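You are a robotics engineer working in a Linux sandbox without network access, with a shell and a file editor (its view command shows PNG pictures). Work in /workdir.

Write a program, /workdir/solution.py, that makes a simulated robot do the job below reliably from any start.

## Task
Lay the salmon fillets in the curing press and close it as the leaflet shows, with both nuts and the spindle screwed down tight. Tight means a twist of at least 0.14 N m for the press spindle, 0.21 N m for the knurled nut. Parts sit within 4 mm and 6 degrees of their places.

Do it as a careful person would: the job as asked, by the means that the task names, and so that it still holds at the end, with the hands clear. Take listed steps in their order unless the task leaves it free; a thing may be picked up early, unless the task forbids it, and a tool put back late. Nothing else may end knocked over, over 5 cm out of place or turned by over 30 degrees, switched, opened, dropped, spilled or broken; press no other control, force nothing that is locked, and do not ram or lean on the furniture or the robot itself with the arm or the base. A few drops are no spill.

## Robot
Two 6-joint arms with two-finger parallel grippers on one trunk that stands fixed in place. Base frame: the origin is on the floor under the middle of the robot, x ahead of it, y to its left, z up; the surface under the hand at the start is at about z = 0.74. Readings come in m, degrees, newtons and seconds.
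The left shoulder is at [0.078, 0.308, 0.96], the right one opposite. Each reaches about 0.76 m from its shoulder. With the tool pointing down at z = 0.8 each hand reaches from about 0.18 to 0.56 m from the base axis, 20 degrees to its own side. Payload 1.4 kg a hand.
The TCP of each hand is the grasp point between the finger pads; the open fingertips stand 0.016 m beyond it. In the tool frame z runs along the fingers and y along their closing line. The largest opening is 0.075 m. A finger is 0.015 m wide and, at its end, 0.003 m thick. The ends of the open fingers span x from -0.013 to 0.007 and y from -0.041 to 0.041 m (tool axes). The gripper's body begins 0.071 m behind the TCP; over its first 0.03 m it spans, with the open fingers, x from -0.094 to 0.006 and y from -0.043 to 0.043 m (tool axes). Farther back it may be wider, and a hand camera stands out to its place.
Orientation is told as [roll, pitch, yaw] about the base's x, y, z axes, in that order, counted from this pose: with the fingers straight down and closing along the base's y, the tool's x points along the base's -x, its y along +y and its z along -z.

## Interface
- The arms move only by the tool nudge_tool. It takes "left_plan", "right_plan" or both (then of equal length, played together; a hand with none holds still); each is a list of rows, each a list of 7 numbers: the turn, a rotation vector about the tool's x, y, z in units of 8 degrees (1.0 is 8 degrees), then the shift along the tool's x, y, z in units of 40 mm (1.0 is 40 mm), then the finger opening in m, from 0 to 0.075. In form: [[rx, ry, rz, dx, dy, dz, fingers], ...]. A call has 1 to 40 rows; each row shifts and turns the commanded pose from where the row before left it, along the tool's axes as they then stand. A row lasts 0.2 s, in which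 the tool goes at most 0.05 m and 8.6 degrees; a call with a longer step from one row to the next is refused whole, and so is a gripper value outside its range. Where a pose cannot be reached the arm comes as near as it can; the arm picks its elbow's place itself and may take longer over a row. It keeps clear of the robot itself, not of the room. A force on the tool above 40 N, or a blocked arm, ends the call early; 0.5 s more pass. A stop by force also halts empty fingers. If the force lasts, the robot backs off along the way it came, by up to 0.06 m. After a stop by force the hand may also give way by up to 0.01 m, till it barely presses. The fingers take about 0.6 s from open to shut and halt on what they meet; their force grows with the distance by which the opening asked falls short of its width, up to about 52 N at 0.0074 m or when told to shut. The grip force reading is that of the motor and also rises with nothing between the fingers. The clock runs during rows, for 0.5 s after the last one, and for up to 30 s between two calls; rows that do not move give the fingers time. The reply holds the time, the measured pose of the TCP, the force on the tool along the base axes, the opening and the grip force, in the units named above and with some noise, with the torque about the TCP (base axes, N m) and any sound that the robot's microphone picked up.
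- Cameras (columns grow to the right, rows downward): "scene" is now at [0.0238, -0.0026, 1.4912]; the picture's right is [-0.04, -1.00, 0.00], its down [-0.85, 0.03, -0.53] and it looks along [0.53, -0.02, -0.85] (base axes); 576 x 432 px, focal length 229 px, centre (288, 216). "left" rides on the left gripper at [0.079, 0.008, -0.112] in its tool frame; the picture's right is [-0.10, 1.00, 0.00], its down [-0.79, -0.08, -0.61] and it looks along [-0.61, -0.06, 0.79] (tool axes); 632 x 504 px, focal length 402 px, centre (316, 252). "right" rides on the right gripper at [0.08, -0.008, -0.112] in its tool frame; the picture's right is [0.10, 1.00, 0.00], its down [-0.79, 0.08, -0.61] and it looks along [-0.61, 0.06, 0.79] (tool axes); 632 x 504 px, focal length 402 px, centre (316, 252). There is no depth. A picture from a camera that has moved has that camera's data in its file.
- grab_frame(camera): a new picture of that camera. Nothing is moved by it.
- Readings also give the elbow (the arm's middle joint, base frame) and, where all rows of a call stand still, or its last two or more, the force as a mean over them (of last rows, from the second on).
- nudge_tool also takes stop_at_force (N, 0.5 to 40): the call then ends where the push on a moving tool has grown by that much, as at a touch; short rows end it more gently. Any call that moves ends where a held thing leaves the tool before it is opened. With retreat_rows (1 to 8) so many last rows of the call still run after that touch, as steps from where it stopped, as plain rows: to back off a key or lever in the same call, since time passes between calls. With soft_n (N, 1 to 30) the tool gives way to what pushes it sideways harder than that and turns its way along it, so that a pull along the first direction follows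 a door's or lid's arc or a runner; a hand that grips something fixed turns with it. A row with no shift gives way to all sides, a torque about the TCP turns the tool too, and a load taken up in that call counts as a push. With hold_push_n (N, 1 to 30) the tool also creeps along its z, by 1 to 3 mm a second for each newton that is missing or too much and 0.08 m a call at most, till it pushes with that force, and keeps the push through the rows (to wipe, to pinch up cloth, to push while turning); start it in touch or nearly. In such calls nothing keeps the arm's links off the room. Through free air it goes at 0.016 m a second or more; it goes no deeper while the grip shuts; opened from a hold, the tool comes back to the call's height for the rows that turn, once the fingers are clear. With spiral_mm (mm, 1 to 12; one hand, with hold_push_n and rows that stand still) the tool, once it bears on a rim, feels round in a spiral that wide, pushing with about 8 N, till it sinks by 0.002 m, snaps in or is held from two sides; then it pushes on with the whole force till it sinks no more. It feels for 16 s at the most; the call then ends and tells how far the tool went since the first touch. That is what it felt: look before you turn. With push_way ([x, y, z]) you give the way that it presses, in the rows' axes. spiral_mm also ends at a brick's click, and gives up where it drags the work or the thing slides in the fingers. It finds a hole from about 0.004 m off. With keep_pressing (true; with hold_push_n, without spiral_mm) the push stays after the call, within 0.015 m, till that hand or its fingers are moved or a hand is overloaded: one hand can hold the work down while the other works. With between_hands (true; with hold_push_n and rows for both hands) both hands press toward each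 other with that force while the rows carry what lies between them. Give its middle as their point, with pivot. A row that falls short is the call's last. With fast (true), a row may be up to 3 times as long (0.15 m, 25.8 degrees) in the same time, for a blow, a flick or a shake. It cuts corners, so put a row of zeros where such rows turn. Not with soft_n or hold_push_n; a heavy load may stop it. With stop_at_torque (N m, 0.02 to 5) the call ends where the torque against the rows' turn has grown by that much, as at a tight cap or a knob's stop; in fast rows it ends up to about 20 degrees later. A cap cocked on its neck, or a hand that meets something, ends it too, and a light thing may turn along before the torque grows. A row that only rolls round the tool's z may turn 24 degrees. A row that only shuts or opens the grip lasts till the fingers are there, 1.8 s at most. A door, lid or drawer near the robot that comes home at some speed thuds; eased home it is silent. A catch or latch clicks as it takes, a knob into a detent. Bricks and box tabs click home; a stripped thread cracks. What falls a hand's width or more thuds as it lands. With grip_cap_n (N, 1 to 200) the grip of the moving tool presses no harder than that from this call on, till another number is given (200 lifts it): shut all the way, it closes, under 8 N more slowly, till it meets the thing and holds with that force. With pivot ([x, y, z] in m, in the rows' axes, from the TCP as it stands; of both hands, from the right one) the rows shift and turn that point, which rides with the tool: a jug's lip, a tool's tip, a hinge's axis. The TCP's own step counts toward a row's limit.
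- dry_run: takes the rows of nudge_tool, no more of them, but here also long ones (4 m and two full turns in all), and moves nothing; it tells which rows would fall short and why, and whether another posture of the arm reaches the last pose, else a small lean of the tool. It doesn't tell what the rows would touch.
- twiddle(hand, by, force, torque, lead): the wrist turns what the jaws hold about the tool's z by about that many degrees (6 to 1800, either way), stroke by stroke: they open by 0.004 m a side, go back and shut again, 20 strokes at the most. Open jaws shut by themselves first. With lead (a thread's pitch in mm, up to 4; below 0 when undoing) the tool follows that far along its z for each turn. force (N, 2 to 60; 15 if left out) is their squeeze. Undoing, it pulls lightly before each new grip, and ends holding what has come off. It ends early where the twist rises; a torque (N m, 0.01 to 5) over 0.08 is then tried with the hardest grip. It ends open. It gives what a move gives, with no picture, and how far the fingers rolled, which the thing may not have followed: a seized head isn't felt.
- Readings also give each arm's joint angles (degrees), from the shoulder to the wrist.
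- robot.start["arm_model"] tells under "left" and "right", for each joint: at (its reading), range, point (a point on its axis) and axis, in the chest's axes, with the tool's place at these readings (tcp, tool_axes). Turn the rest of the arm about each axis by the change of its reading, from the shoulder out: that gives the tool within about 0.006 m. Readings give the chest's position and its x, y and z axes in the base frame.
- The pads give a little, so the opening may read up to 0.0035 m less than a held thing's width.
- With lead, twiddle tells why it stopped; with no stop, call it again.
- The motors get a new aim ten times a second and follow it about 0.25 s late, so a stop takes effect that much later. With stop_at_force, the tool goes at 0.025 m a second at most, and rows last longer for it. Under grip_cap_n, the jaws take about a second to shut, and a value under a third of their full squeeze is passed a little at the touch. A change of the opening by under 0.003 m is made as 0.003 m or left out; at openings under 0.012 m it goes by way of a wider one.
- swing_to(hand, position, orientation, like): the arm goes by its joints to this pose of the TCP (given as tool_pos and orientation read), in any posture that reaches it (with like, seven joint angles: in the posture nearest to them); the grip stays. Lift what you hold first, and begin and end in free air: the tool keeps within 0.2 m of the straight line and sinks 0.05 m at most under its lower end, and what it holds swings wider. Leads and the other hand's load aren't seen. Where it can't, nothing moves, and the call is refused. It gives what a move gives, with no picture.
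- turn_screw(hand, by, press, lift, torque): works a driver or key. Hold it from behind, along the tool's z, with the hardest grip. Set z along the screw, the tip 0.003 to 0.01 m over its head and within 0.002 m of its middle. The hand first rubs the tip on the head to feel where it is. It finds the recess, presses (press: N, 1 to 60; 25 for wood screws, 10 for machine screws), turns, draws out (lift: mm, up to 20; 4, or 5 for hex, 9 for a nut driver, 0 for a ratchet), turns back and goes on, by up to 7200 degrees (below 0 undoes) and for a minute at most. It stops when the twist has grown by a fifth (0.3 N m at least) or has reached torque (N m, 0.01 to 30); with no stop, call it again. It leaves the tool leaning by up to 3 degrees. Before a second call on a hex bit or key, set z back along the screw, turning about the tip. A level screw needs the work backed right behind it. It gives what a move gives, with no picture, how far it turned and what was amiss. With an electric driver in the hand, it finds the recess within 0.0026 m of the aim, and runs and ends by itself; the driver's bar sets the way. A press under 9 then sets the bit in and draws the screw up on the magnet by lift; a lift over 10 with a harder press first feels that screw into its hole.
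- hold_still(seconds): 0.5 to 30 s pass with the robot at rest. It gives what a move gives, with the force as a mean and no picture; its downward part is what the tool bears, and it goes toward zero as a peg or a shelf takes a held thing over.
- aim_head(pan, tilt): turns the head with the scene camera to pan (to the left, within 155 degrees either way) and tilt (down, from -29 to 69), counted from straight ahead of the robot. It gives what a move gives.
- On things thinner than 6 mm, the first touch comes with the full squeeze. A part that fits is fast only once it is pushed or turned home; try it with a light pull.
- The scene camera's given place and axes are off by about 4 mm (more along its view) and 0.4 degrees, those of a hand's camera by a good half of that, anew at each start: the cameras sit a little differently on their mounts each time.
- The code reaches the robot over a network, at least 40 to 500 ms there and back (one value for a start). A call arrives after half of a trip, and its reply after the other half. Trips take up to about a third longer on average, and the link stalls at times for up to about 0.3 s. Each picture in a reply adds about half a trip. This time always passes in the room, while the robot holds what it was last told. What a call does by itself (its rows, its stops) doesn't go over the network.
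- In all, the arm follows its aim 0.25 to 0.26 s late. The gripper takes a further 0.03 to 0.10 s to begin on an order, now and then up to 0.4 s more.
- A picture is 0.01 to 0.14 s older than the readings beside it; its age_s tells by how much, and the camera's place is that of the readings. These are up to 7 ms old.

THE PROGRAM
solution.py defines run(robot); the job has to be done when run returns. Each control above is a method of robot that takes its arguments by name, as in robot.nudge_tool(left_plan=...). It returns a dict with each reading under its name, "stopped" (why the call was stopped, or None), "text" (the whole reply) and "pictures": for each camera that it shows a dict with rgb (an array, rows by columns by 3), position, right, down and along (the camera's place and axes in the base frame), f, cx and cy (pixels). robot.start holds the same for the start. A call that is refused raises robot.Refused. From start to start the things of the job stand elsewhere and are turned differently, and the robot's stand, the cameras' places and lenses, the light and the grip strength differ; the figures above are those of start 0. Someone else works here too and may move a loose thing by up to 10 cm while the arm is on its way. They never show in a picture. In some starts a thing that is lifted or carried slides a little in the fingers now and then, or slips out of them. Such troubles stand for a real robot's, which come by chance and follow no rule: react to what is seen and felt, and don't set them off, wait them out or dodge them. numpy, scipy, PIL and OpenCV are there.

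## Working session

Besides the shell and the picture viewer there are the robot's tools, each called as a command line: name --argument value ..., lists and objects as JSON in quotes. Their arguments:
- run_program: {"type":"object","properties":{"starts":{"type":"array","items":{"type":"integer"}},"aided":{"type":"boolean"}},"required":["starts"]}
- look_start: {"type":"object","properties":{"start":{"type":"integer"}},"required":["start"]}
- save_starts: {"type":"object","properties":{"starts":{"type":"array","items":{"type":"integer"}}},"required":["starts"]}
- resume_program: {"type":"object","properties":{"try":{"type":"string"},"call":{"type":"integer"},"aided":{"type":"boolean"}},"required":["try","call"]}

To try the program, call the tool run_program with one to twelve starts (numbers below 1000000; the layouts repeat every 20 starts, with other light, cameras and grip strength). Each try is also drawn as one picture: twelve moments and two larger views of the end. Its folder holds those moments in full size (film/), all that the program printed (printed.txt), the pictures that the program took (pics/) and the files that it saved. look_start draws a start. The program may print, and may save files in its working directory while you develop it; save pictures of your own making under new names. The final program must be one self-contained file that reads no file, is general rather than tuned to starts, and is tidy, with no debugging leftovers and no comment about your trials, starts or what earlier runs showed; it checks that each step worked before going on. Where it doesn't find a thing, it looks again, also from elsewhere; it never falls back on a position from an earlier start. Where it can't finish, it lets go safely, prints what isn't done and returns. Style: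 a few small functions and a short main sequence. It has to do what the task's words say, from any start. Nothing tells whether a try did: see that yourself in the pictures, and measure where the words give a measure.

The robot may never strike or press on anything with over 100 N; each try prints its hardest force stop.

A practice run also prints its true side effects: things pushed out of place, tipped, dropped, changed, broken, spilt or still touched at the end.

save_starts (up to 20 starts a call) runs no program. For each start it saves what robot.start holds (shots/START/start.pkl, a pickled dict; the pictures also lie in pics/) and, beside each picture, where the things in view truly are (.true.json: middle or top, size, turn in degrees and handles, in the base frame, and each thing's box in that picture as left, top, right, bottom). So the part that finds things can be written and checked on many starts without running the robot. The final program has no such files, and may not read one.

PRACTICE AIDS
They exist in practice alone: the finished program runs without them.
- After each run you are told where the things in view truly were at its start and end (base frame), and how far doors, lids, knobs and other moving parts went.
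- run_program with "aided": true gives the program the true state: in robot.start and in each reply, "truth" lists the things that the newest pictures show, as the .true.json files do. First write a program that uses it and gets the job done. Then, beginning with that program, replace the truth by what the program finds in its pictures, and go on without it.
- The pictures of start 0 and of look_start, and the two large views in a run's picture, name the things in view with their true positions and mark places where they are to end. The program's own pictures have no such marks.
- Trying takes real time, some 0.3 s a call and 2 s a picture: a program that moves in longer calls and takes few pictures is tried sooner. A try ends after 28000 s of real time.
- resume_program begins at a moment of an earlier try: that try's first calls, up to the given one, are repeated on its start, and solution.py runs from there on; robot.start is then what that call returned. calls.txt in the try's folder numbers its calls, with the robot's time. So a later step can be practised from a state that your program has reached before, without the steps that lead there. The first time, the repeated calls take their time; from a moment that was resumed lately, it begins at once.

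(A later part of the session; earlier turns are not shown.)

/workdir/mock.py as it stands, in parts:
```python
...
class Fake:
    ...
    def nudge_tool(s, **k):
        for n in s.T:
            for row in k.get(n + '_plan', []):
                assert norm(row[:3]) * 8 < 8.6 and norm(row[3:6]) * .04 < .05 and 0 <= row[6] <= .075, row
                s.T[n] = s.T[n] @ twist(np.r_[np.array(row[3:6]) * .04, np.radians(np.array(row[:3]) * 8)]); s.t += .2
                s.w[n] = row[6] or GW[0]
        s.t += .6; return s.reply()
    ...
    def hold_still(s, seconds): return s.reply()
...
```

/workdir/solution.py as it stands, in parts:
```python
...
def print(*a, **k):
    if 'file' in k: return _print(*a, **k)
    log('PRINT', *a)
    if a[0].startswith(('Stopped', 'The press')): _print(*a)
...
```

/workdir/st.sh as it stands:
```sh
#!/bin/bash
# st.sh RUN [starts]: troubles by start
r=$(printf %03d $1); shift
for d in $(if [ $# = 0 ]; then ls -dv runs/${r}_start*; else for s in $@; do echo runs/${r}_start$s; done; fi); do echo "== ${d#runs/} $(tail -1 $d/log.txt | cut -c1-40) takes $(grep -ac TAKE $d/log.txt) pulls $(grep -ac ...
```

```bash
cd /workdir && ./st.sh 35; cat nud.py; python3 nud.py 35 1.5 2>&1 | cut -c1-200 | head -90
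```

```text
== 035_start120 [325 1035.7] END cpu 599 takes 5 pulls 0
 253: juniper sachet cannot be gripped x36;
== 035_start121 [750 2042.2] END cpu 1117 takes 14 pulls 0
 230: salmon fillet cannot be gripped x26; 608: juniper sachet cannot be gripped x36;
== 035_start122 [378 1088.5] END cpu 608 takes 6 pulls 0
 306: juniper sachet cannot be gripped x36;
== 035_start123 [1293 2586.2] END cpu 407 takes 20 pulls 4
 209: right arm was stopped: stopped in row 5 (right hand): the held thing left the tool; the com; 330: right arm was stopped: stopped in row 1 (right hand): the held thing left the tool; the com; 1111: press spindle is not where it was;
== 035_start124 [386 1431.4] END cpu 915 takes 7 pulls 0
 111: juniper sachet is not where it was; 264: juniper sachet cannot be gripped x20; 314: salmon fillet cannot be gripped x36;
== 035_start125 [1281 2523.7] END cpu 457 takes 21 pulls 2
 355: lemon slice is not where it was; 692: press beam has moved;
== 035_start127 [1124 2166.2] END cpu 369 takes 18 pulls 0
== 035_start129 [831 1603.2] END cpu 368 takes 40 pulls 0
== 035_start131 [396 1169.7] END cpu 607 takes 8 pulls 0
 323: right arm was stopped: stopped in row 5 (right hand): the force on the tool passed its limi; 326: juniper sachet cannot be gripped x35;
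== 035_start132 [327 1072.1] END cpu 609 takes 6 pulls 0
 255: salmon fillet cannot be gripped x36;
== 035_start134 [1093 2266.9] END cpu 348 takes 20 pulls 1
 76: drain rack is not where it was; 519: press beam has moved;
== 035_start137 [1232 2618.5] END cpu 380 takes 22 pulls 2
 128: juniper sachet is not in the hand as it should be; 191: right arm was stopped: stopped in row 6 (right hand): the held thing left the tool; the com; 407: cucumber slice has moved; 755: left arm was stopped: stopped in row 3 (left hand): the held thing left the tool; the comma;
"""nud.py RUN [least]: calls in which a part in the press, not in the hand, moved against the base"""
import sys,glob,pickle,numpy as np
from audit import SE
def stream(d):
    with open(d+'/truth.pkl','rb') as f:
        while True:
            try: yield pickle.load(f)
            except EOFError: return
SKIP={'run','_run','install','advance','send','follow','call','<module>','put','fasten'}
if __name__=='__main__':
  least=float(sys.argv[2]) if len(sys.argv)>2 else 1.5
  for d in sorted(glob.glob(f'runs/{int(sys.argv[1]):03d}_start*'),key=lambda d:int(d.split('start')[1])):
    last={}; b=None; R0=None; print('==',d.split('start')[1])
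    for c,st,T,R in stream(d):
        b=next((t for t in T if t[0]=='press base'),b)
        if not b: continue
        a=np.radians(b[2]); M=np.array([[np.cos(a),np.sin(a)],[-np.sin(a),np.cos(a)]]); now={}
        for n,p,y,tl in T:
            q=M@np.subtract(p,b[1])[:2]*1000
            for i,s in enumerate(SE.get(n,[])):
                if np.hypot(*(q-s))<22 and p[2]<.845: now[n.replace(' slice','').split()[-1][:3]+str(i)]=(q-s,p[2])
        mv=[f'{k}{(now[k][0]-last[k][0]).round().astype(int)}' for k in now if k in last and np.hypot(*(now[k][0]-last[k][0]))>least and abs(now[k][1]-last[k][1])<.0005 and now[k][1]<{'dis':.783,'rac':.798,'sac':.786,'fil':.79,'cuc':.808,'lem':.808,'pla':.826,'cap':.838}[k[:3]]]
        if mv:
            s=max(('left','right'),key=lambda s:-np.linalg.norm(np.subtract(R[s+'_tool_pos'],b[1]))); dp=np.subtract(R[s+'_tool_pos'],R0[s+'_tool_pos'])*1000
            print(' ',c,'/'.join(dict.fromkeys(f for f in st[st.index('_run') if '_run' in st else 0:] if f not in SKIP)),*mv,'tcp',np.r_[M@dp[:2],dp[2]].round(1),f"w{R0[s+'_width']*1000:.0f}>{R[s+'_width']*1000:.0f}")
        last.update(now); R0=R
== 120
  189 assemble/lower/sink/glide rac0[ 3 -1] sac0[2 0] tcp [  1.4  -0.6 -22.1] w46>46
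  195 _run_code/assemble/release/let_go/jaws sac0[-5  1] tcp [-1.  -0.4 -0.5] w46>49
  239 _run_code/assemble/release/let_go/jaws rac0[-4  0] fil0[-4  0] sac0[6 0] tcp [-0.   0.6  0.3] w45>49
== 121
  178 _run_code/assemble/release/let_go/jaws dis0[2 0] rac0[4 0] tcp [-0.4  2.4  1.7] w46>49
  216 _run_code/assemble/release/let_go/jaws rac0[-5  0] fil0[-4  0] tcp [ 0.7 -0.  -0.6] w46>50
  290 assemble/take/approach/glide sac0[1 4] tcp [ -1.3   2.9 -11.9] w53>53
  292 assemble/take/approach/trim sac0[0 3] tcp [0.1 2.8 0.1] w53>53
  296 _run_code/assemble/take/shut/jaws fil0[2 0] tcp [ 2.6  0.3 -0.4] w53>45
  319 _run_code/assemble/release/let_go/jaws rac0[5 0] fil1[4 0] sac0[ 4 -1] tcp [1.5 1.1 1.3] w45>49
  385 assemble/withdraw/take/approach/trim fil0[-1 -2] tcp [-1.6  0.  -0.3] w53>53
  386 _run_code/assemble/withdraw/take/shut/jaws fil1[2 0] tcp [-1.4 -0.3 -0.9] w53>46
  553 _run_code/assemble/release/let_go/jaws rac0[ 2 -1] tcp [ 0.1 -0.1  0. ] w46>49
  592 _run_code/assemble/release/let_go/jaws rac0[-4  0] fil0[-3 -1] sac0[6 1] tcp [-0.1  0.2  0. ] w46>50
== 122
  260 _run_code/assemble/release/let_go/jaws rac0[2 0] tcp [-0.2  1.2  0.6] w46>50
  294 _run_code/assemble/release/let_go/jaws rac0[-4  0] fil0[-3  0] sac0[7 0] tcp [0.  0.9 0.3] w45>49
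== 123
  450 assemble/lower/trim lem0[0 2] tcp [-2.5  5.5  7.1] w41>41
  951 _run_code/tighten/stroke/swing cuc0[ 1 -1] tcp [  1.4  -0.2 -10.6] w27>29
== 124
  189 _run_code/assemble/release/let_go/jaws rac0[ 4 -1] tcp [-0.5  0.1  0.4] w46>50
  252 _run_code/assemble/release/let_go/jaws rac0[-4  0] fil0[-3 -1] sac0[5 1] tcp [0.2 0.2 0.4] w46>50
== 125
  182 assemble/lower/sink/glide rac0[2 0] sac0[2 0] tcp [  0.1  -0.6 -23.3] w46>46
== 127
  220 assemble/lower/trim rac0[-2 -1] fil0[-2  0] sac0[-2  0] tcp [-1.7 -1.  -1.1] w46>46
  271 _run_code/assemble/release/let_go/jaws rac0[3 0] fil1[2 0] sac0[2 0] tcp [0.4 2.2 1.8] w46>49
== 129
  177 _run_code/assemble/release/let_go/jaws fil0[-2  0] sac0[-12   0] tcp [-0.9  0.3 -0.4] w46>50
== 131
  222 assemble/lower/trim rac0[-2  0] sac0[-2  0] tcp [-2.6  0.5  1. ] w46>46
  223 _run_code/assemble/release/let_go/jaws rac0[-4  1] fil0[-4  1] sac0[6 2] tcp [0.1 0.3 0.2] w46>49
  244 _run_code/assemble/withdraw/take/shut/jaws fil1[-2  1] tcp [-0.6  0.7  0. ] w53>46
== 132
  239 _run_code/assemble/release/let_go/jaws rac0[-4  1] fil0[-3  1] sac0[4 2] tcp [ 1.2  0.7 -0.4] w46>50
== 134
  199 _run_code/assemble/release/let_go/jaws rac0[ 2 -1] tcp [-0.6  1.   0.2] w46>50
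  254 assemble/release/rise fil1[-2  0] tcp [-0.3  0.8 36.3] w49>49
== 137
  223 _run_code/assemble/release/let_go/jaws rac0[3 1] tcp [-0.4  0.4  0.4] w46>49
```

```bash
cd /workdir && cat src/e_move.py; sed -n 95,270p src/a_geom.py
```

```text
# ---------------------------------------------------------------- moving the arms

class Arm(Chain):
    """An arm that goes to true poses. Its joints stick, so the aim leads each moving joint by its play.
    Rows give only changes, so where the aim stands is learnt from where the arm comes to rest."""
    PLAY = np.array([.06, .26, .15, .55, .48, .46])
    LARGE = np.array([1, 1, 1, 0, 0, 0])

    def __init__(self, robot, name, belief):
        super().__init__(name, belief)
        self.robot, self.opening, self.other, self.ahead, self.failed = robot, OPEN, None, [], []
        self.load = self.grip = self.origin = None
        self.home = hand_pose((.22, .48 * self.side, 1.03), 48 * self.side, 10)
        self.sample = robot.start['pictures'][name]
        self.read(robot.start)
        self.aim, self.gain, self.touching = self.q, 1, False

    @property
    def holding(self):
        return self.width > min(.003, .4 * self.grip.width)

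    def read(self, reply):
        R = Rotation.from_euler('xyz', reply[f'{self.name}_orientation'], degrees=True).as_matrix()
        self.q = self.solve(frame(R, reply[f'{self.name}_tool_pos']) @ DOWNWARD)[0]
        self.width = reply[f'{self.name}_width']
        self.force, self.torque = (np.array(reply[f'{self.name}_{key}']) for key in ('force', 'wrist_torque'))

    def rows(self, aims):
        poses = [self.links(q)[6] for q in (self.aim, *aims)]
        for A, B in zip(poses, poses[1:]):
            x = untwist(inv(A) @ B)
            steps = [A, *between(A, B, 1 + int(max(norm(x[:3]) / .048, np.degrees(norm(x[3:])) / 8.4)))]
            for x in (untwist(inv(a) @ b) for a, b in zip(steps, steps[1:])):
                yield np.r_[np.degrees(x[3:]) / 8, x[:3] / .04, self.opening].tolist()

    def send(self, aims, **options):
        """Plays joint aims as rows. Gives why they were stopped, if they were."""
        before, rows = self.q, list(self.rows(aims))
        for first in range(0, len(rows), 40):
            try:
                reply = self.robot.nudge_tool(**{f'{self.name}_plan': rows[first:first + 40]}, **options)
            except self.robot.Refused as refusal:
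                reply = dict(self.robot.hold_still(seconds=.5), stopped=str(refusal))
            if stopped := reply['stopped'] or 'short by' in reply['text'] and 'a row fell short':
                break
        self.read(reply)
        self.aim, self.gain = (self.q, 1) if stopped else (aims[-1], self.gain)
        self.fade(norm(self.q - before))
        return stopped

    def paced(self, path, step, degrees):
        """Joint aims from here along a path, a step or so many degrees apart."""
        fine, cost = [self.q], [0]
        for goal in path:
            for q in np.linspace(fine[-1], goal, 2 + int(abs(goal - fine[-1]).max() / 3))[1:]:
                x = untwist(inv(self.links(fine[-1])[6]) @ self.links(q)[6])
                cost.append(cost[-1] + max(norm(x[:3]) / step, np.degrees(norm(x[3:])) / degrees, 1e-6))
                fine.append(q)
        marks = np.linspace(0, cost[-1], int(cost[-1]) + 2)[1:]
        aims, lead, last = [], np.zeros(6), self.q
        for q in np.transpose([np.interp(marks, cost, column) for column in np.transpose(fine)]):
            moved = abs(q - last) > .05
            lead, last = np.where(moved, np.sign(q - last) * self.PLAY, lead), np.where(moved, q, last)
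            aims.append(q + lead)
        return aims

    def follow(self, path, step, touch=False, rest=3, degrees=7, **options):
        """Goes along a path of joint angles and comes to rest, in free air or in touch with something,
        which bends the arm."""
        aims = self.paced(path, step, degrees)
        stopped = self.send(aims + aims[-1:] * rest, **options)
        if touch or self.touching:
            self.shake(1.5)
        self.touching = touch
        if stopped:
            self.failed += path[-1:] * ('left the tool' not in stopped)
            raise Trouble(f'the {self.name} arm was stopped: {stopped}')
        if rest and not touch:
            lag = path[-1] - self.q
            self.aim = self.aim - lag + (1 - self.gain) * np.clip(lag, -self.PLAY - .2, self.PLAY + .2)
            self.gain = max(.15, self.gain / (1 + self.gain))

    def travel(self, legs, opening):
        """Follows the legs of a route; the fingers take their new opening once the first is done."""
        uncapped = {} if self.load else {'grip_cap_n': 200}
        for path, step in legs:
            if path:
                self.follow(path, step, rest=3 * (path[-1] is legs[-1][0][-1]), **uncapped)
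            self.opening = opening

    def line(self, *goals):
        """The joint angles along straight lines through these poses."""
        path = [self.joints(T) for A, B in zip((self.tool, *goals), goals) for x in [untwist(inv(A) @ B)]
                for T in between(A, B, 1 + int(max(norm(x[:3]) / .01, norm(x[3:]) / .1)))]
        if path[-1] is None:
            raise Trouble(f'the {self.name} arm cannot reach that far')
        return [q for q in path if q is not None]

    def glide(self, goal, step=.01, touch=False):
        self.follow(self.line(goal), step, touch)

    def slope(self, points):
        """How points of the hand move with the joints (m per degree), in rows of three."""
        return np.transpose([apply(self.true_pose(self.q + turn) - self.true_pose(self.q - turn), points).ravel()
                             for turn in np.eye(6) / 2])

    def creep(self, point, moves):
        """Shifts a point of the hand, in touch, through small offsets with the large joints alone, which stick least."""
        steps = np.linalg.pinv(self.slope([point]) * self.LARGE, 1e-3)
        self.follow([self.q + steps @ move for move in moves], .003, True)

    def miss(self, goal, points):
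        """How far points of the hand are from where they are with the tool at the goal; height counts half."""
        return (apply(goal, points) - apply(self.tool, points)) * [1, 1, .5]

    def trim(self, goal, points, within, share=.9):
        """Works the miss off by small steps, with the wrist only while the hand's bearing is wrong.
        The points' middle is brought within a share of what each of them may miss."""
        for tries in range(4):
            miss, J = self.miss(goal, points), self.slope(points) * np.tile([1, 1, .5], len(points))[:, None]
            large, whole = (solve(K.T @ K + 1e-8 * np.eye(6), K.T @ miss.ravel()) for K in (J * self.LARGE, J))
            left = norm(miss - (J @ large).reshape(-1, 3), axis=1).max()
            if left > within * (1 + .5 * tries) and tries < 3:
                self.follow(self.line(goal) if abs(whole).max() > 2 else [self.q + whole], .01)
            elif norm((J @ large).reshape(-1, 3).mean(0)) > within * (share + .15 * tries):
                self.follow([self.q + large], .01)
            else:
                return

    def jaws(self, opening, **options):
        self.opening = float(min(opening, OPEN))
        self.send([self.aim] * 2, **options)

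    def shut(self, **options):
        """Shuts the fingers and waits until they rest."""
        for _ in range(6):
            before = self.width
            self.jaws(0, **options)
            if before - self.width < .001:
                return

    def let_go(self, opening):
        """Opens; in touch the aim is first taken back to where the arm is, so that it does not spring."""
        if self.touching:
            self.send([self.q] * 2)
        self.jaws(opening)

    def view(self):
        view = View(self.robot.grab_frame(camera=self.name)['pictures'][self.name], self)
        self.mask_hand(view)
        self.other.mask_hand(view)
        return view
    return [A @ twist(x * i / steps) for i in range(1, steps + 1)]


def hand_pose(p, azimuth, tilt, roll=0.):
    """The tool at p, leaning from straight down by tilt toward the azimuth, and rolled about itself."""
    return shift(*p) @ spin('z', azimuth) @ spin('y', -tilt) @ spin('z', roll) @ DOWNWARD


def spread(mm, degrees):
    """Standard deviations of a pose."""
    return np.r_[np.ones(3) * mm / 1000, np.radians(np.ones(3) * degrees)]


# ---------------------------------------------------------------- models of the parts

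Piece = collections.namedtuple('Piece', 'size marks rounding')


def slab(a, b, z0, z1, marks, r=0., x=0., y=0., rounding=0.):
    """An a by b prism with corners rounded by r and rims by the rounding. Its marks: s solid, t top rim,
    b bottom rim, v sides, h rim of a hole, u of one underneath, o only the outline shows, k six lobes."""
    return Piece(np.array([x, y, a / 2, b / 2, r, z0, z1]) / 1000, marks, rounding / 1000)


def drum(d, z0, z1, marks, x=0., rounding=0., y=0.):
    return slab(d, d, z0, z1, marks, d / 2, x, y, rounding)


def contour(x, y, a, b, r):
    arc = np.linspace(0, np.pi / 2, 8 if r else 1)
    corners = np.array([[1, 1], [-1, 1], [-1, -1], [1, -1]]) * [a - r, b - r] + [x, y]
    points = np.vstack([c + r * np.c_[np.cos(arc + k * np.pi / 2), np.sin(arc + k * np.pi / 2)]
                        for k, c in enumerate(corners)])
    return points[norm(points - np.roll(points, 1, 0), axis=1) > 1e-6]


def edges_of(size, marks, radius):
    """Rows of point, direction, the two faces' normals, whether it shows only as an outline, and its radius."""
    x, y, a, b, r, z0, z1 = size
    ring = contour(x, y, a - radius, b - radius, r - radius)
    if 'k' in marks:
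        angles = np.radians(np.arange(0, 360, 7.5))[:, None]
        ring = np.c_[np.cos(angles), np.sin(angles)] * (a - radius + .0014 * np.cos(6 * angles))
    z0, z1 = z0 + radius, z1 - radius
    sides = np.roll(ring, -1, 0) - ring
    normals = np.c_[sides[:, 1], -sides[:, 0], 0 * sides[:, 0]] / norm(sides, axis=1)[:, None]
    lines = []
    for p, side, n, before in zip(ring, sides, normals, np.roll(normals, 1, 0)):
        if 't' in marks or 'h' in marks:
            lines.append((np.r_[p, z1], np.r_[side, 0], UP, UP if 'h' in marks else n, 'o' in marks))
        if 'b' in marks or 'u' in marks:
            lines.append((np.r_[p, z0], np.r_[side, 0], -UP, -UP if 'u' in marks else n, 'o' in marks))
        if 'v' in marks:
            lines.append((np.r_[p, z0], UP * (z1 - z0), before, n, r > 0))
    return [np.r_[p + d * (i + .5) / count, d / norm(d), n1, n2, smooth, radius]
            for p, d, n1, n2, smooth in lines for count in [max(1, round(norm(d) / .002))] for i in range(count)]


def faces_of(size):
    """The planes that bound a solid, with a sphere round it."""
    x, y, a, b, r, z0, z1 = size
    angles = np.arange(0, 2 * np.pi, np.pi / (10 if r else 2))
    n = np.c_[np.cos(angles), np.sin(angles), 0 * angles]
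    offsets = n[:, :2] @ [x, y] + abs(n[:, :2]) @ [a - r, b - r] + r
    return (np.vstack([n, UP, -UP]), np.r_[offsets, z1, -z0],
            np.array([x, y, (z0 + z1) / 2]), norm([a, b, (z1 - z0) / 2]))


def skin_of(size, step):
    """Points on a solid's top, bottom and sides."""
    x, y, a, b, r, z0, z1 = size
    axes = [np.linspace(lo, hi, 2 + int((hi - lo) / step)) for lo, hi in ((-a, a), (-b, b), (z0, z1))]
    points = np.array(list(itertools.product(*axes)))
    points = points[(abs(points[:, 0]) == a) | (abs(points[:, 1]) == b) | np.isin(points[:, 2], (z0, z1))]
    core = np.clip(points[:, :2], [r - a, r - b], [a - r, b - r])
    out = points[:, :2] - core
    points[:, :2] = core + out * np.minimum(1, r / (norm(out, axis=1, keepdims=True) + 1e-9)) + [x, y]
    return points


class Kind:
    """A sort of part: its colour, its model and how rough that is (mm), the turn after which it looks the
    same (0 if round), the ways in which it is laid on the table, and those in which a fall may leave it."""

    def __init__(self, name, colour, pieces, period=180, rough=.15, rests=(np.eye(4),), tumbles=()):
        self.name, self.colour, self.period, self.rough = name, colour, period, rough
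        self.rests, self.tumbles = rests, tumbles
        self.body, self.bears = pieces[0].size, pieces[0].size[2] > .04
        self.edges = np.array([row for piece in pieces for row in edges_of(*piece)])
        self.solids = np.array([piece.size for piece in pieces if 's' in piece.marks])
        self.faces = [faces_of(size) for size in self.solids]
        self.radius = max(norm(centre) + r for _, _, centre, r in self.faces)
        self.skin = np.vstack([skin_of(size, max(.01, self.radius / 15)) for size in self.solids])
        x, y, a, b, r, z0, z1 = self.body
        self.core = np.random.default_rng(0).permutation(
            skin_of((x, y, .9 * a, .9 * b, .9 * r, (z0 + z1) / 2, (z0 + z1) / 2), a / 4))[:80]
        self.box = (self.skin.max(0) + self.skin.min(0)) / 2, np.ptp(self.skin, axis=0) / 2

    def stances(self, fallen):
        """The poses in which it may lie at a spot."""
        step = np.clip(.7 / self.radius, 4, 15)
        return [spin('z', turn) @ rest for rest in self.rests + self.tumbles * fallen
                for turn in np.arange(0, 360 if sideways(rest) else self.period or 1, step)
                if self is not LEAFLET or abs(wrap(turn)) < 15]

    def rest_like(self, T):
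        """The way to lie that is most like the pose T."""
        rest = min(self.rests + self.tumbles, key=lambda rest: abs(lean(rest) - lean(T)))
        return rest @ spin('z', (180 - heading(T[2])) * sideways(rest))

    def distance(self, points):
        """Signed distance of points in the part's frame from the part."""
        x, y, a, b, r, z0, z1 = self.solids.T[:, :, None]
        dx, dy = abs(points[:, 0] - x) - a + r, abs(points[:, 1] - y) - b + r
        flat = np.hypot(np.maximum(dx, 0), np.maximum(dy, 0)) + np.minimum(np.maximum(dx, dy), 0) - r
        dz = np.maximum(points[:, 2] - z1, z0 - points[:, 2])
        return (np.hypot(np.maximum(flat, 0), np.maximum(dz, 0)) + np.minimum(np.maximum(flat, dz), 0)).min(0)

    def hides(self, eye, points):
        """Which points the part hides from the eye, all in the part's frame."""
        hidden = np.zeros(len(points), bool)
        length = norm(points - eye, axis=1)
        rays = (points - eye) / length[:, None]
        for normals, offsets, centre, radius in self.faces:
            k = np.flatnonzero(norm(centre - eye) ** 2 - (rays @ (centre - eye)) ** 2 < radius ** 2)
            slope = rays[k] @ normals.T + 1e-12
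            t = (offsets - .0003 - normals @ eye) / slope
            enter, leave = np.where(slope < 0, t, 0).max(1), np.where(slope > 0, t, 9).min(1)
            hidden[k] |= enter < np.minimum(leave, length[k] - .0005)
        return hidden


def on_rim(diameter, height):
    return shift(-height / 2000, 0, diameter / 2000) @ spin('y', 90)


def on_head(height):
    return shift(z=height / 1000) @ spin('y', 180)


ENDS = (-1, 1)
STUD_X = 118
BASE = Kind('press base', 'wood', [
    slab(280, 150, 3.6, 24, 'stbv', 2.4, rounding=2.4),
    *(drum(17.9, 24, 128.2, 'stbv', s * STUD_X) for s in ENDS),
    *(drum(7.7, 128.2, 163, 'sv', s * STUD_X) for s in ENDS),
    *(drum(7.3, 24, 28, 'sbv', s * x, y=y) for s in ENDS for x, y in ((97.4, 0), (60, 64.5), (60, -64.5)))])
DISH = Kind('curing dish', 'blue', [
    slab(184, 118, 5, 35.5, 'tv', 10), slab(180, 113.2, 0, 35.6, 'h', 8.3), slab(180, 114, 0, 4, 's', 9),
    *(slab(176, 2.4, 2, 35.5, 's', y=s * 57.5) for s in ENDS),
    *(slab(2.4, 110, 2, 35.5, 's', x=s * 90.5) for s in ENDS)], rough=.6)
RACK = Kind('drain rack', 'white', [
    slab(172.2, 106.3, 0, 8.3, 'st'), *(slab(5, 79.4, 0, 8.3, 'h', x=16 * i) for i in range(-4, 5)),
    *(slab(3, 32, 8.3, 58, 'stv', x=s * 84) for s in ENDS)])
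SACHET = Kind('juniper sachet', 'linen', [
    slab(70, 22.3, -.3, 18.3, 'stbvo', 7.8, rounding=7.8), slab(2.2, 23, 0, 18.5, 't')], rough=.4)
FILLET = Kind('salmon fillet', 'salmon', [
    slab(93, 47.2, 0, 26.8, 'stvo', 7.9, rounding=2.8), slab(94, 48.3, .9, 26, 'bo', 8.2, rounding=1.6)], rough=.7)
LEMON = Kind('lemon slice', 'yellow', [drum(41.7, .3, 9.7, 'stbv')], 0, .25)
CUCUMBER = Kind('cucumber slice', 'green', [drum(40.9, .3, 9.8, 'stbv')], 0, .25)
PLATE = Kind('press plate', 'white', [slab(156, 103.8, .6, 7.4, 'stbv'), drum(27, 7.4, 25.9, 'stbv')])
CAP = Kind('thrust cap', 'steel', [drum(37.3, .2, 14.1, 'stbv'), drum(31.6, .2, 8.4, 'u')], 0,
           tumbles=(on_rim(37.3, 14), on_head(14.1)))
BEAM = Kind('press beam', 'wood', [
    slab(272, 38.1, .4, 20, 'stbv'), drum(12.5, 0, 20, 'h'), *(drum(9, 0, 20, 'h', s * STUD_X) for s in ENDS)])
COLLAR = Kind('collar', 'red', [drum(27.7, 1, 8.9, 'stbv'), drum(8.8, 0, 8.9, 'hu')], 0, .25, tumbles=(on_rim(27.7, 9),))
NUT = Kind('knurled nut', 'brass', [
    drum(29.6, 5.1, 16.1, 'stbv'), drum(17.8, 0, 5.1, 'sbv'), drum(8.1, 0, 16.1, 'h'), drum(8.8, 0, 16.1, 'u')],
    0, tumbles=(on_rim(29.6, 21), on_head(16.1)))
LYING = shift(-.06, 0, .0058) @ spin('y', 74)
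SPINDLE = Kind('press spindle', 'black', [
    drum(44.9, 59.3, 74, 'stbvok', rounding=2.3), drum(22, 50.1, 59.3, 'sbvo'), drum(11.5, -1, 50.1, 'sbvo', rounding=1.8)],
    60, .4, (LYING, np.eye(4)), (on_head(74),))
BLOCK = Kind('spindle block', 'wood', [slab(60, 60, 0, 33.8, 'stbv'), drum(13.3, 0, 33.8, 'h')], 90, .3)
BOARD = Kind('cutting board', 'blue salmon yellow green', [slab(260, 125, 0, 8, 'st', 3)], rough=1.2)
LEAFLET = Kind('leaflet', 'white', [slab(297, 420, -4, 0, 'st', x=148.5)], 360, 6, (shift(z=.004) @ spin('y', -60),))
```

```bash
cd /workdir && grep -a -A1 -E "^(23[6-9]|240) " runs/035_start120/calls_full.txt | cut -c1-900; cat trc.py
```

```text
236 nudge_tool {'left_plan': 4} 
    time: 446.7 | left_tool_pos: [0.4794, 0.0956, 0.8038] | left_orientation: [-5.0, -48.6, 2.5] | left_force: [-4.5, 1.8, 2.2] | left_mean force: [-3.66, 1.99, 1.61] | left_wrist_torque: [0.02, 0.07, -0.02] | left_width: 0.0452 | left_grasp_force: 8.7 | left_joint angles: [30.9, 31.1, 0.0, 120.9, -17.5, 109.8, 22.8] | left_elbow: [0.1941, 0.22, 1.1861] | right_tool_pos: [0.427, -0.1025, 0.9278] | right_orientation: [1.9, -45.5, 74.1] | right_force: [-0.1, 0.4, 2.1] | right_mean force: [0.02, -0.18, 2.13] | right_wrist_torque: [-0.06, 0.05, -0.05] | right_width: 0.0748 | right_grasp_force: 0.0 | right_joint angles: [17.8, 15.3, 0.0, 105.3, 31.7, 52.3, -47.5] | right_elbow: [0.1449, -0.273, 1.215] | left joints allow a turn about the tool's z of: [140.0, -90.0] | chest position: [0.0002, -0.0001, 0.9601] | chest axes: [[1.0, 0.0, 0.0], [0.0, 1.0, 0.0], [0.0, 0.0, 1.0]] | head pan, tilt: [
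237 nudge_tool {'left_plan': 4} 
    time: 448.1 | left_tool_pos: [0.4822, 0.0951, 0.8067] | left_orientation: [-5.5, -49.0, 2.9] | left_force: [2.3, -1.8, -3.1] | left_mean force: [0.66, -0.93, -1.89] | left_wrist_torque: [0.03, 0.02, 0.03] | left_width: 0.0452 | left_grasp_force: 8.3 | left_joint angles: [30.8, 30.9, 0.0, 120.5, -17.5, 109.7, 22.7] | left_elbow: [0.1941, 0.22, 1.1861] | right_tool_pos: [0.427, -0.1025, 0.9278] | right_orientation: [1.9, -45.5, 74.1] | right_force: [0.6, -0.4, 1.2] | right_mean force: [0.09, -0.25, 1.79] | right_wrist_torque: [-0.08, 0.08, -0.04] | right_width: 0.0748 | right_grasp_force: 0.1 | right_joint angles: [17.8, 15.3, 0.0, 105.3, 31.7, 52.3, -47.5] | right_elbow: [0.1449, -0.273, 1.215] | left joints allow a turn about the tool's z of: [140.0, -90.0] | chest position: [0.0002, -0.0001, 0.9601] | chest axes: [[1.0, 0.0, 0.0], [0.0, 1.0, 0.0], [0.0, 0.0, 1.0]] | head pan, tilt: 
238 nudge_tool {'left_plan': 4} 
    time: 449.4 | left_tool_pos: [0.4798, 0.0964, 0.8042] | left_orientation: [-5.2, -48.7, 2.7] | left_force: [0.0, 0.1, 0.7] | left_mean force: [0.13, -1.01, 0.2] | left_wrist_torque: [0.04, 0.04, 0.03] | left_width: 0.0452 | left_grasp_force: 8.1 | left_joint angles: [30.8, 31.0, 0.0, 121.0, -17.7, 109.6, 22.8] | left_elbow: [0.1941, 0.22, 1.1861] | right_tool_pos: [0.427, -0.1025, 0.9278] | right_orientation: [1.9, -45.5, 74.1] | right_force: [0.1, 0.8, 1.0] | right_mean force: [-0.29, -0.07, 1.63] | right_wrist_torque: [-0.09, 0.04, -0.04] | right_width: 0.0748 | right_grasp_force: 0.0 | right_joint angles: [17.8, 15.3, 0.0, 105.3, 31.7, 52.3, -47.5] | right_elbow: [0.1449, -0.273, 1.215] | left joints allow a turn about the tool's z of: [140.0, -90.0] | chest position: [0.0002, -0.0001, 0.9601] | chest axes: [[1.0, 0.0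, 0.0], [0.0, 1.0, 0.0], [0.0, 0.0, 1.0]] | head pan, tilt: [-0.
239 nudge_tool {'left_plan': 2} 
    time: 450.7 | left_tool_pos: [0.4804, 0.0964, 0.8045] | left_orientation: [-5.4, -48.8, 2.8] | left_force: [1.6, -1.2, 0.4] | left_mean force: [0.27, -0.42, 0.14] | left_wrist_torque: [0.05, 0.03, 0.0] | left_width: 0.0493 | left_grasp_force: 0.1 | left_joint angles: [30.7, 31.0, 0.0, 121.0, -17.8, 109.6, 22.7] | left_elbow: [0.1941, 0.22, 1.1861] | right_tool_pos: [0.427, -0.1025, 0.9278] | right_orientation: [1.9, -45.5, 74.1] | right_force: [0.2, 0.0, 2.6] | right_mean force: [-0.02, 0.06, 1.87] | right_wrist_torque: [-0.07, 0.06, -0.06] | right_width: 0.0748 | right_grasp_force: 0.0 | right_joint angles: [17.8, 15.3, 0.0, 105.3, 31.7, 52.3, -47.5] | right_elbow: [0.1449, -0.273, 1.215] | left joints allow a turn about the tool's z of: [140.0, -90.0] | chest position: [0.0002, -0.0001, 0.9601] | chest axes: [[1.0, 0.0, 0.0], [0.0, 1.0, 0.0], [0.0, 0.0, 1.0]] | head pan, tilt: [-0.
240 nudge_tool {'left_plan': 7} 
    time: 452.7 | left_tool_pos: [0.4819, 0.095, 0.8404] | left_orientation: [-5.9, -49.3, 3.2] | left_force: [-0.7, -0.4, -3.3] | left_mean force: [0.31, -0.01, -3.04] | left_wrist_torque: [-0.05, -0.06, 0.01] | left_width: 0.0493 | left_grasp_force: 0.0 | left_joint angles: [30.8, 25.5, 0.0, 119.3, -11.4, 109.6, 22.7] | left_elbow: [0.1751, 0.232, 1.198] | right_tool_pos: [0.427, -0.1025, 0.9278] | right_orientation: [1.9, -45.5, 74.1] | right_force: [0.2, 0.4, 0.8] | right_mean force: [-0.07, -0.22, 1.7] | right_wrist_torque: [-0.09, 0.06, -0.06] | right_width: 0.0748 | right_grasp_force: 0.1 | right_joint angles: [17.8, 15.3, 0.0, 105.3, 31.7, 52.3, -47.5] | right_elbow: [0.1449, -0.273, 1.215] | left joints allow a turn about the tool's z of: [140.0, -90.0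] | chest position: [0.0002, -0.0001, 0.9601] | chest axes: [[1.0, 0.0, 0.0], [0.0, 1.0, 0.0], [0.0, 0.0, 1.0]] | head pan, tilt:
"""trc.py RUN START FROM TO names: per-call truth against the base"""
import sys,re,numpy as np,nud
r,s,a,b=map(int,sys.argv[1:5]); d=f'runs/{r:03d}_start{s}'; B=None
L=open(d+'/calls_full.txt',errors='ignore').read().split('\n'); tm={int(x.split()[0]):float(m[1]) for x,y in zip(L[::2],L[1::2]) if (m:=re.search(r'time: ([.\d]+)',y))}; t0=0
for c,st,T,R in nud.stream(d):
    B=next((t for t in T if t[0]=='press base'),B)
    if a<=c<=b:
        y=np.radians(B[2]); M=np.array([[np.cos(y),np.sin(y),0],[-np.sin(y),np.cos(y),0],[0,0,1]]); f=lambda p:M@(np.subtract(p,[*B[1][:2],.74]))*1000
        h=min(('left','right'),key=lambda s:np.linalg.norm(f(R[s+'_tool_pos'])))
        print(c,[x for x in st if x not in nud.SKIP][-1],f'{tm[c]-t0:.1f}s',f(R[h+'_tool_pos']).round(1),f"w{R[h+'_width']*1000:.1f} F",(M@R[h+'_force']).round().astype(int),*[f"{n.split()[-1][:3]}{f(p).round().astype(int)}y{(yw-B[2]+45)%90-45:.0f}t{tl}" for n,p,yw,tl in T if any(k in n for k in sys.argv[5:]) and np.hypot(*f(p)[:2])<140])
    t0=tm.get(c,t0)
```

```bash
cd /workdir && python3 trc.py 35 129 168 180 sachet fillet rack; python3 trc.py 35 120 186 197 sachet fillet rack;  python3 trc.py 35 120 230 241 sachet fillet rack; cat src/c_arm.py
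```

```text
168 glide 4.1s [47.5 -1.7 83.8] w45.6 F [-6  7 -2] rac[ 0  0 57]y0t0 fil[47  1 72]y1t1 sac[ 1  0 45]y0t0
171 trim 3.8s [45.  -1.5 86.1] w45.6 F [-4  4 -2] rac[ 0  0 57]y0t0 fil[43  1 75]y1t1 sac[ 1  0 45]y0t0
172 trim 1.7s [46.3 -1.8 85.9] w45.6 F [ 6 -6 -2] rac[ 0  0 57]y0t0 fil[44  0 76]y1t1 sac[ 1  0 45]y0t0
173 glide 2.4s [47.  -3.7 59.2] w45.6 F [-5  6  5] rac[ 1 -1 57]y0t0 fil[46 -1 49]y1t0 sac[ 2 -1 45]y0t0
176 trim 4.1s [48.2 -3.  59.7] w45.6 F [-7  8  0] rac[ 2 -1 57]y0t0 fil[46 -1 49]y1t0 sac[ 2 -1 45]y0t0
177 jaws 2.1s [47.3 -2.8 59.3] w49.5 F [-1  0  0] rac[ 3 -1 57]y0t0 fil[44 -1 49]y1t0 sac[-10  -1  45]y-10t0
178 rise 2.2s [48.2 -4.8 93.2] w49.5 F [-1  1 -3] rac[ 3 -1 57]y0t0 fil[44 -1 49]y1t0 sac[-10  -1  45]y-10t0
179 travel 5.3s [48.2 -4.8 93.2] w49.5 F [ 0  1 -3] rac[ 3 -1 57]y0t0 fil[44 -1 49]y1t0 sac[-10  -1  45]y-10t0
180 travel 4.5s [ 46.1  -2.5 130.2] w49.5 F [ 5 -6  0] rac[ 3 -1 57]y0t0 fil[44 -1 49]y1t0 sac[-10  -1  45]y-10t0
186 glide 3.0s [41.7 -2.  89.5] w45.9 F [-3  3  0] rac[-1  2 57]y-1t0 fil[46  0 73]y0t1 sac[-1  0 45]y0t0
189 glide 4.0s [43.1 -2.6 67.4] w45.9 F [0 0 1] rac[ 2  1 57]y0t0 fil[48  0 52]y0t1 sac[ 1  0 45]y0t0
192 trim 3.0s [43.3 -0.1 64.5] w45.9 F [ 5 -6  0] rac[ 3  1 57]y0t0 fil[48  2 49]y0t0 sac[ 2 -1 45]y1t0
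193 trim 1.4s [43.1  0.  65.4] w45.9 F [-7  6  1] rac[ 3  1 57]y0t0 fil[48  2 49]y0t0 sac[ 2 -1 45]y0t0
194 trim 1.4s [42.9 -0.2 65.2] w45.9 F [-1  0 -1] rac[ 3  1 57]y0t0 fil[48  2 49]y0t0 sac[ 2 -1 45]y0t0
195 jaws 1.0s [41.9 -0.6 64.7] w49.0 F [-5  5  0] rac[ 4  1 57]y0t0 fil[47  2 49]y-1t0 sac[-3  0 45]y1t0
196 rise 2.0s [44.4 -2.1 98.1] w49.0 F [ 0  0 -3] rac[ 4  1 57]y0t0 fil[47  2 49]y-1t0 sac[-3  0 45]y1t0
197 travel 4.9s [44.5 -2.1 98.1] w49.0 F [ 0 -1 -2] rac[ 4  1 57]y0t0 fil[47  2 49]y-1t0 sac[-3  0 45]y1t0
230 trim 2.7s [-43.9  -3.6  89.1] w45.2 F [ 0 -2 -3] rac[ 4  1 57]y0t0 fil[47  2 49]y-1t0 fil[-44  -1  73]y0t0 sac[-3  0 45]y1t0
231 trim 1.4s [-44.5  -7.   86.3] w45.2 F [ 1  3 -3] rac[ 4  1 57]y0t0 fil[47  2 49]y-1t0 fil[-46  -4  71]y0t1 sac[-3  0 45]y1t0
232 trim 1.4s [-42.9  -4.4  89.2] w45.2 F [ 0  2 -3] rac[ 4  1 57]y0t0 fil[47  2 49]y-1t0 fil[-44  -1  73]y0t0 sac[-3  0 45]y1t0
233 glide 2.2s [-43.2  -7.4  64.8] w45.2 F [-1 -2  2] rac[ 4  1 57]y0t0 fil[47  2 49]y-1t0 fil[-45  -3  50]y0t0 sac[-3  0 45]y1t0
236 trim 2.8s [-43.4  -5.1  63.8] w45.2 F [-2 -5  2] rac[ 4  1 57]y0t0 fil[47  2 49]y-1t0 fil[-44  -2  49]y0t0 sac[-3  0 45]y1t0
237 trim 1.4s [-43.   -2.3  66.7] w45.2 F [ 2  2 -3] rac[ 4  1 57]y0t0 fil[47  2 49]y-1t0 fil[-43   1  51]y0t0 sac[-3  0 45]y1t0
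238 trim 1.3s [-44.3  -4.7  64.2] w45.2 F [0 0 1] rac[ 3  1 57]y0t0 fil[47  2 49]y-1t0 fil[-44  -1  49]y0t0 sac[-3  0 45]y1t0
239 jaws 1.3s [-44.3  -4.1  64.5] w49.3 F [1 2 0] rac[-1  1 57]y-1t0 fil[43  2 49]y-1t0 fil[-45  -1  49]y-1t0 sac[ 3  0 45]y1t0
240 rise 2.0s [-42.9  -2.6 100.4] w49.3 F [ 0 -1 -3] rac[-1  1 57]y-1t0 fil[43  2 49]y-1t0 fil[-45  -1  49]y-1t0 sac[ 3  0 45]y1t0
241 travel 5.2s [-42.9  -2.6 100.4] w49.3 F [ 0  1 -4] rac[-1  1 57]y-1t0 fil[43  2 49]y-1t0 fil[-45  -1  49]y-1t0 sac[ 3  0 45]y1t0


# ---------------------------------------------------------------- the arms

JOINT_RANGE = np.array([[-148, -88, 2, -88, 2, -118.], [66, 118, 154, 88, 178, 118.]])
MOUNTS = {'left': twist([.08, .0089, -.1116, -.4961, -.5473, 1.6017]),
          'right': twist([.0798, -.0078, -.1115, -.5331, -.4835, 1.4154])}
OPEN = .075
FINGER_Z = np.array([16, 12, 6, 0, -8, -20, -32, -44, -56, -71.])
FINGER_THICK = np.array([2.75, 3.5, 4.5, 5.6, 6.9, 11.2, 16.3, 21.2, 25.8, 30])
FINGER_BACK = np.array([-3, -7.6, -13.4, -18.5, -25.5, -36.3, -47.5, -58, -72, -92])
HAND = [skin_of(piece.size, 1) for piece in (slab(104, 100, -240, -62, '', x=-44), slab(95, 36, -130, -95, '', x=47))]


def finger(width, side):
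    """The four corners of each section of a finger, in the tool's frame."""
    inner = .15 + np.maximum(0, -FINGER_Z) * .065
    corners = ((6.8, FINGER_THICK), (6.8, inner), (FINGER_BACK, inner), (FINGER_BACK, np.minimum(FINGER_THICK, 11)))
    return np.stack([np.c_[x + 0 * y, side * (y + 500 * width), FINGER_Z] for x, y in corners], 1) / 1000


class Chain:
    """An arm's kinematics, with the errors between what its motors read and where its hand is:
    joint offsets, sag under its weight, a shift of the hand, a turn of the whole arm, and a rest that fades as it moves.
    The shift mostly makes up for what the wrist's offsets do to the fingertips of a hand that points down."""
    REST = spread(.7, .17)
    SIGMA = np.r_[np.radians([.7, .7, .7, 4, 3, 3.5]), np.radians([.1, .15, .7, 1]), spread(4, .6), REST]

    def __init__(self, name, belief):
        belief.add(self, self.SIGMA)
        link = np.diag(self.SIGMA)
        self.belief, self.name, self.side, self.white = belief, name, 1 if name == 'left' else -1, None
        link[10:13, 3:5] = self.SIGMA[3:5] * np.array([(.23, -.06), (0, -.18 * self.side), (-.04, -.02)])
        belief.cov[np.ix_(self.at, self.at)] = link @ link.T
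        self.error, self.mount = np.zeros(len(self.SIGMA)), MOUNTS[name]
        self.shoulder = np.array([.06, .3 * self.side, .96])
        self.q, self.width = np.zeros(6), OPEN

    def links(self, q):
        s = self.side
        steps = (shift(*self.shoulder) @ spin('z', -s * q[0]), shift(.02) @ spin('y', q[1]),
                 shift(z=.264) @ spin('y', q[2] - 90), shift(.245, 0, .06) @ spin('y', q[3] - 90),
                 shift(z=-.074) @ spin('x', s * (q[4] - 90)), spin('z', s * q[5]), shift(-.044, 0, -.1663) @ DOWNWARD)
        return np.array(list(itertools.accumulate(steps, np.matmul)))

    def axes(self, links):
        """Each joint's motion as a twist about the origin, in columns."""
        a = links[range(6), :3, [2, 1, 1, 1, 0, 2]] * np.array([-1, 1, 1, 1, 1, 1])[:, None]
        a[[0, 4, 5]] *= self.side
        return np.c_[np.cross(links[:6, :3, 3], a), a].T

    def solve(self, T):
        """The joint angles that read as T, and the reach to spare."""
        wrist = apply(T, [-.044, 0, -.1663]) - self.shoulder
        azimuth = heading(wrist)
        M = spin('z', -azimuth) @ T @ DOWNWARD
        pitch, yaw, roll = np.arctan2(M[0, 2], M[2, 2]), -np.arcsin(M[1, 2]), np.arctan2(M[1, 0], M[1, 1])
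        out, up = norm(wrist[:2]) - .02 + .074 * np.sin(pitch), wrist[2] + .074 * np.cos(pitch)
        upper, fore, span = .264, np.hypot(.245, .06), np.hypot(out, up)
        bend = np.arccos(np.clip((span ** 2 - upper ** 2 - fore ** 2) / (2 * upper * fore), -1, 1))
        q1 = np.arctan2(out, up) - np.arctan2(fore * np.sin(bend), upper + fore * np.cos(bend))
        q2 = bend + np.arctan2(.06, .245)
        q = np.degrees([0, q1, q2, pitch + np.pi - q1 - q2, np.pi / 2 + self.side * yaw, self.side * roll])
        q[0] = -self.side * azimuth
        return q, upper + fore - span

    def weight(self, links, axes):
        """The torque of the arm's weight on the shoulder, elbow and first two wrist joints."""
        p = links[:, :3, 3]
        centres = np.array([(p[1] + p[2]) / 2, (p[2] + p[3]) / 2, (p[3] + p[4]) / 2, p[4] * .55 + p[6] * .45])
        forces = np.outer([1.3, 1, .45, 1.1], -9.8 * UP)
        loads = np.cumsum(np.c_[forces, np.cross(centres, forces)][::-1], 0)[::-1]
        return (axes[:, 1:5].T * loads).sum(1)

    def shifting(self, axes):
        """The joints' errors that shift the hand, and the share of the shift that they give:
        less than all of it where the arm is so stretched that they would have to be large."""
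        turns = solve(axes, np.r_[self.error[10:13], 0, 0, 0])
        share = 1 / max(1, abs(turns).max() / .15)
        return share * turns, share

    def slack(self, q):
        links = self.links(q)
        axes = self.axes(links)
        return np.degrees(self.error[:6] + np.r_[0, self.error[6:10] * self.weight(links, axes), 0] + self.shifting(axes)[0])

    def stance(self):
        return shift(*self.shoulder) @ twist(np.r_[0, 0, 0, self.error[13:16]]) @ shift(*-self.shoulder)

    def true_pose(self, q):
        return self.stance() @ self.links(q + self.slack(q))[6] @ twist(self.error[16:])

    def joints(self, T):
        """The readings at which the tool truly is at T, or None if it cannot get there."""
        true, spare = self.solve(inv(self.stance()) @ T @ twist(-self.error[16:]))
        q = true - np.degrees(self.error[:6])
        if spare < .002 or (q < JOINT_RANGE[0] - 8).any() or (q > JOINT_RANGE[1] + 8).any():
            return None
        for _ in range(6):
            before, q = q, true - self.slack(q)
            if abs(q - before).max() < .3:
                break
        return q if q[2] > 22 and (q > JOINT_RANGE[0] + 2).all() and (q < JOINT_RANGE[1] - 2).all() else None

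    @property
    def tool(self):
        return self.true_pose(self.q)

    pose = tool

    @property
    def camera(self):
        return self.tool @ self.mount

    def take_place(self, told):
        self.q = self.solve(told @ inv(MOUNTS[self.name]))[0]

    def sensitivity(self):
        links = self.links(self.q + self.slack(self.q))
        axes, share = self.axes(links), self.shifting(self.axes(self.links(self.q)))[1]
        whole = adjoint(shift(*self.shoulder)) * np.repeat([share ** 2, 1], 3)
        return np.c_[axes, axes[:, 1:5] * self.weight(links, axes), whole, adjoint(self.tool)]

    def fade(self, travel):
        """Lets the rest fade over so many degrees of travel. It is less sure where the shift is cut short."""
        keep, share = np.exp(-travel / 40), self.shifting(self.axes(self.links(self.q)))[1]
        self.error[16:] *= keep
        self.belief.loosen(self.at[16:], self.REST + spread(250 * (1 - share) * norm(self.error[10:13]), 0), keep)

    def correct(self, step):
        self.error += step

    def shake(self, times):
        """Adds to the doubt of where the hand is just now."""
        self.belief.cov[self.at[16:], self.at[16:]] += (times * self.REST) ** 2

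    def mask_hand(self, view):
        bodies = [np.vstack(pair) for side in ENDS for f in [finger(self.width, side)] for pair in zip(f, f[1:])]
        if view.owner is self:
            half = max(.046, self.width / 2 + .03)
            bodies.append([(.006, side * half, z) for side in ENDS for z in (-.0615, -.13)])
        else:
            bodies += HAND
        for body in bodies:
            points = apply(inv(view.owner.camera) @ self.tool, body)
            if points[:, 2].min() > .015:
                view.cover(points)

    def find_mount(self, view):
        """Where the camera truly sits, from the open fingers in its picture."""
        lines = [line for side in ENDS for f in [finger(OPEN, side)] for line in (f[:-1, 0], f[1:-2, 2], f[0, :2])]
        points = np.array([a + (b - a) * t for line in lines for a, b in zip(line, line[1:]) for t in np.arange(.06, 1, .125)])
        along = np.repeat([(b - a) / norm(b - a) for line in lines for a, b in zip(line, line[1:])], 8, 0)
        C = inv(MOUNTS[self.name])
        k = view.pixels(apply(C, points))[:, 1] < 365
        A = adjoint(MOUNTS[self.name])
        fit = view.fit(points[k], along[k], C, A @ np.diag(spread(2.2, .1) ** 2) @ A.T)
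        self.mount = inv(C @ twist(fit.error))
        return fit.share
```

```bash
cd /workdir && grep -n -E "^ *23[7-9]" runs/035_start120/calls.txt | cut -c1-200; cat > xr.py <<'E'
import numpy as np
def show(tag, r):
    T=r.get('truth') or []
    print(tag, r['time'], 'w', r['left_width'], 'f', r['left_grasp_force'], *[(x['name'][-6:], round(x['centre'][1]*1000), round(x['centre'][2]*1000)) for x in T if any(k in x['name'] for k in ('rack','sachet','fillet'))], r['stopped'])
def J(robot, ws, **k):
    r=robot.nudge_tool(left_plan=[[0,0,0,0,0,0,w] for w in ws], **k); show(str(ws), r); return r
def run(robot):
    show('start', robot.start)
    SEQ
E
sed 's/SEQ/J(robot,[.042]*2); J(robot,[.0455]*2); J(robot,[.0487]*2); J(robot,[.052]*2); J(robot,[.0552]*2); J(robot,[.0584]*2)/' xr.py > solution.py
```

```text
237:237 448.1 s nudge_tool
238:238 449.4 s nudge_tool
239:239 450.7 s nudge_tool
```

resume_program --try "035_start120" --call 238 --aided true

```text
start 120: the program ran to its end; ended at 457 s after 6 calls; force stops 0; side effects: cure rack is still touched; picture: runs/036_start120/film.png
truly, at the start (base frame, m): press base middle [0.483, 0.052, 0.822], turned -92.0 degrees; curing dish middle [0.41, 0.313, 0.758], turned -88.0 degrees; drain rack middle [0.551, 0.307, 0.769], turned -94.0 degrees; salmon fillet middle [0.419, -0.144, 0.761], turned -96.0 degrees; lemon slice middle [0.6, -0.437, 0.745], turned -83.0 degrees; cucumber slice middle [0.79, -0.255, 0.745], turned 90.0 degrees; salmon fillet middle [0.426, -0.273, 0.761], turned -150.0 degrees; lemon slice middle [0.347, -0.438, 0.745], turned 117.0 degrees; cucumber slice middle [0.475, -0.418, 0.745], turned 26.0 degrees; juniper sachet middle [0.367, 0.023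, 0.749], turned -174.0 degrees; press plate middle [0.589, -0.182, 0.753], turned -172.0 degrees; thrust cap middle [0.546, -0.3, 0.748], turned -104.0 degrees; press beam middle [0.637, 0.065, 0.75], turned -92.0 degrees; collar middle [0.554, 0.467, 0.744], turned 6.0 degrees; collar middle [0.649, 0.298, 0.744], turned -110.0 degrees; press spindle middle [0.728, -0.151, 0.756], turned -171.0 degrees
truly, at the end (base frame, m): press base middle [0.483, 0.052, 0.822], turned -92.0 degrees; curing dish middle [0.483, 0.051, 0.782], turned -92.0 degrees; drain rack middle [0.485, 0.054, 0.797], turned 87.0 degrees; salmon fillet middle [0.483, 0.009, 0.789], turned -94.0 degrees; lemon slice middle [0.6, -0.437, 0.745], turned -83.0 degrees; cucumber slice middle [0.79, -0.255, 0.745], turned 90.0 degrees; salmon fillet middle [0.484, 0.097, 0.789], turned -93.0 degrees; lemon slice middle [0.347, -0.438, 0.745], turned 117.0 degrees; cucumber slice middle [0.475, -0.418, 0.745], turned 26.0 degrees; juniper sachet middle [0.484, 0.044, 0.785], turned -95.0 degrees; press plate middle [0.589, -0.182, 0.753], turned -172.0 degrees; thrust cap middle [0.546, -0.3, 0.748], turned -104.0 degrees; press beam middle [0.637, 0.065, 0.75], turned -92.0 degrees; collar middle [0.554, 0.467, 0.744], turned 6.0 degrees; collar middle [0.649, 0.298, 0.744], turned -110.0 degrees; press spindle middle [0.728, -0.151, 0.756], turned -171.0 degrees
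start 449.4 w 0.0452 f 8.7 ('n rack', 49, 797) ('fillet', 5, 789) ('fillet', 96, 789) ('sachet', 55, 785) None
[0.042, 0.042] 450.4 w 0.0452 f 8.8 ('n rack', 49, 797) ('fillet', 5, 789) ('fillet', 96, 789) ('sachet', 56, 785) None
[0.0455, 0.0455] 452.0 w 0.0456 f 7.8 ('n rack', 53, 797) ('fillet', 9, 789) ('fillet', 96, 789) ('sachet', 43, 785) None
[0.0487, 0.0487] 453.0 w 0.0483 f 0.1 ('n rack', 53, 797) ('fillet', 9, 789) ('fillet', 96, 789) ('sachet', 43, 785) None
[0.052, 0.052] 454.5 w 0.0524 f 0.1 ('n rack', 53, 797) ('fillet', 9, 789) ('fillet', 96, 789) ('sachet', 43, 785) None
[0.0552, 0.0552] 455.5 w 0.0554 f 0.1 ('n rack', 53, 797) ('fillet', 9, 789) ('fillet', 96, 789) ('sachet', 43, 785) None
[0.0584, 0.0584] 456.5 w 0.0581 f 0.1 ('n rack', 54, 797) ('fillet', 9, 789) ('fillet', 97, 789) ('sachet', 44, 785) None
```

```bash
cd /workdir && cat > solution.py <<'E'
import numpy as np
def J(robot, ws, d=0, **k):
    return robot.nudge_tool(left_plan=[[0,0,0,0,d,0,w] for w in ws], **k)
def pos(r): return [round(x['centre'][1]*1000) for x in r.get('truth') or [] if any(k in x['name'] for k in ('rack','sachet'))]
def run(robot):
    r=J(robot,[.0505]*2); print('first', pos(robot.start), pos(r), r['left_width'])
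    s=1
    for target in (.0455,.047,.0485,.0505):
        out=[]
        for i in range(10):
            J(robot,[0,0],grip_cap_n=6); a=J(robot,[0,0],grip_cap_n=6)
            s=-s; r=J(robot,[target],d=.01*s); e=robot.hold_still(seconds=.5)
            out.append(f"{a['left_width']*1000:.1f}>{r['left_width']*1000:.1f}>{e['left_width']*1000:.1f}({r['time']-a['time']:.1f})")
            J(robot,[.053]*2)
        print(target,*out,pos(e))
E
```

```text
(no output)
```

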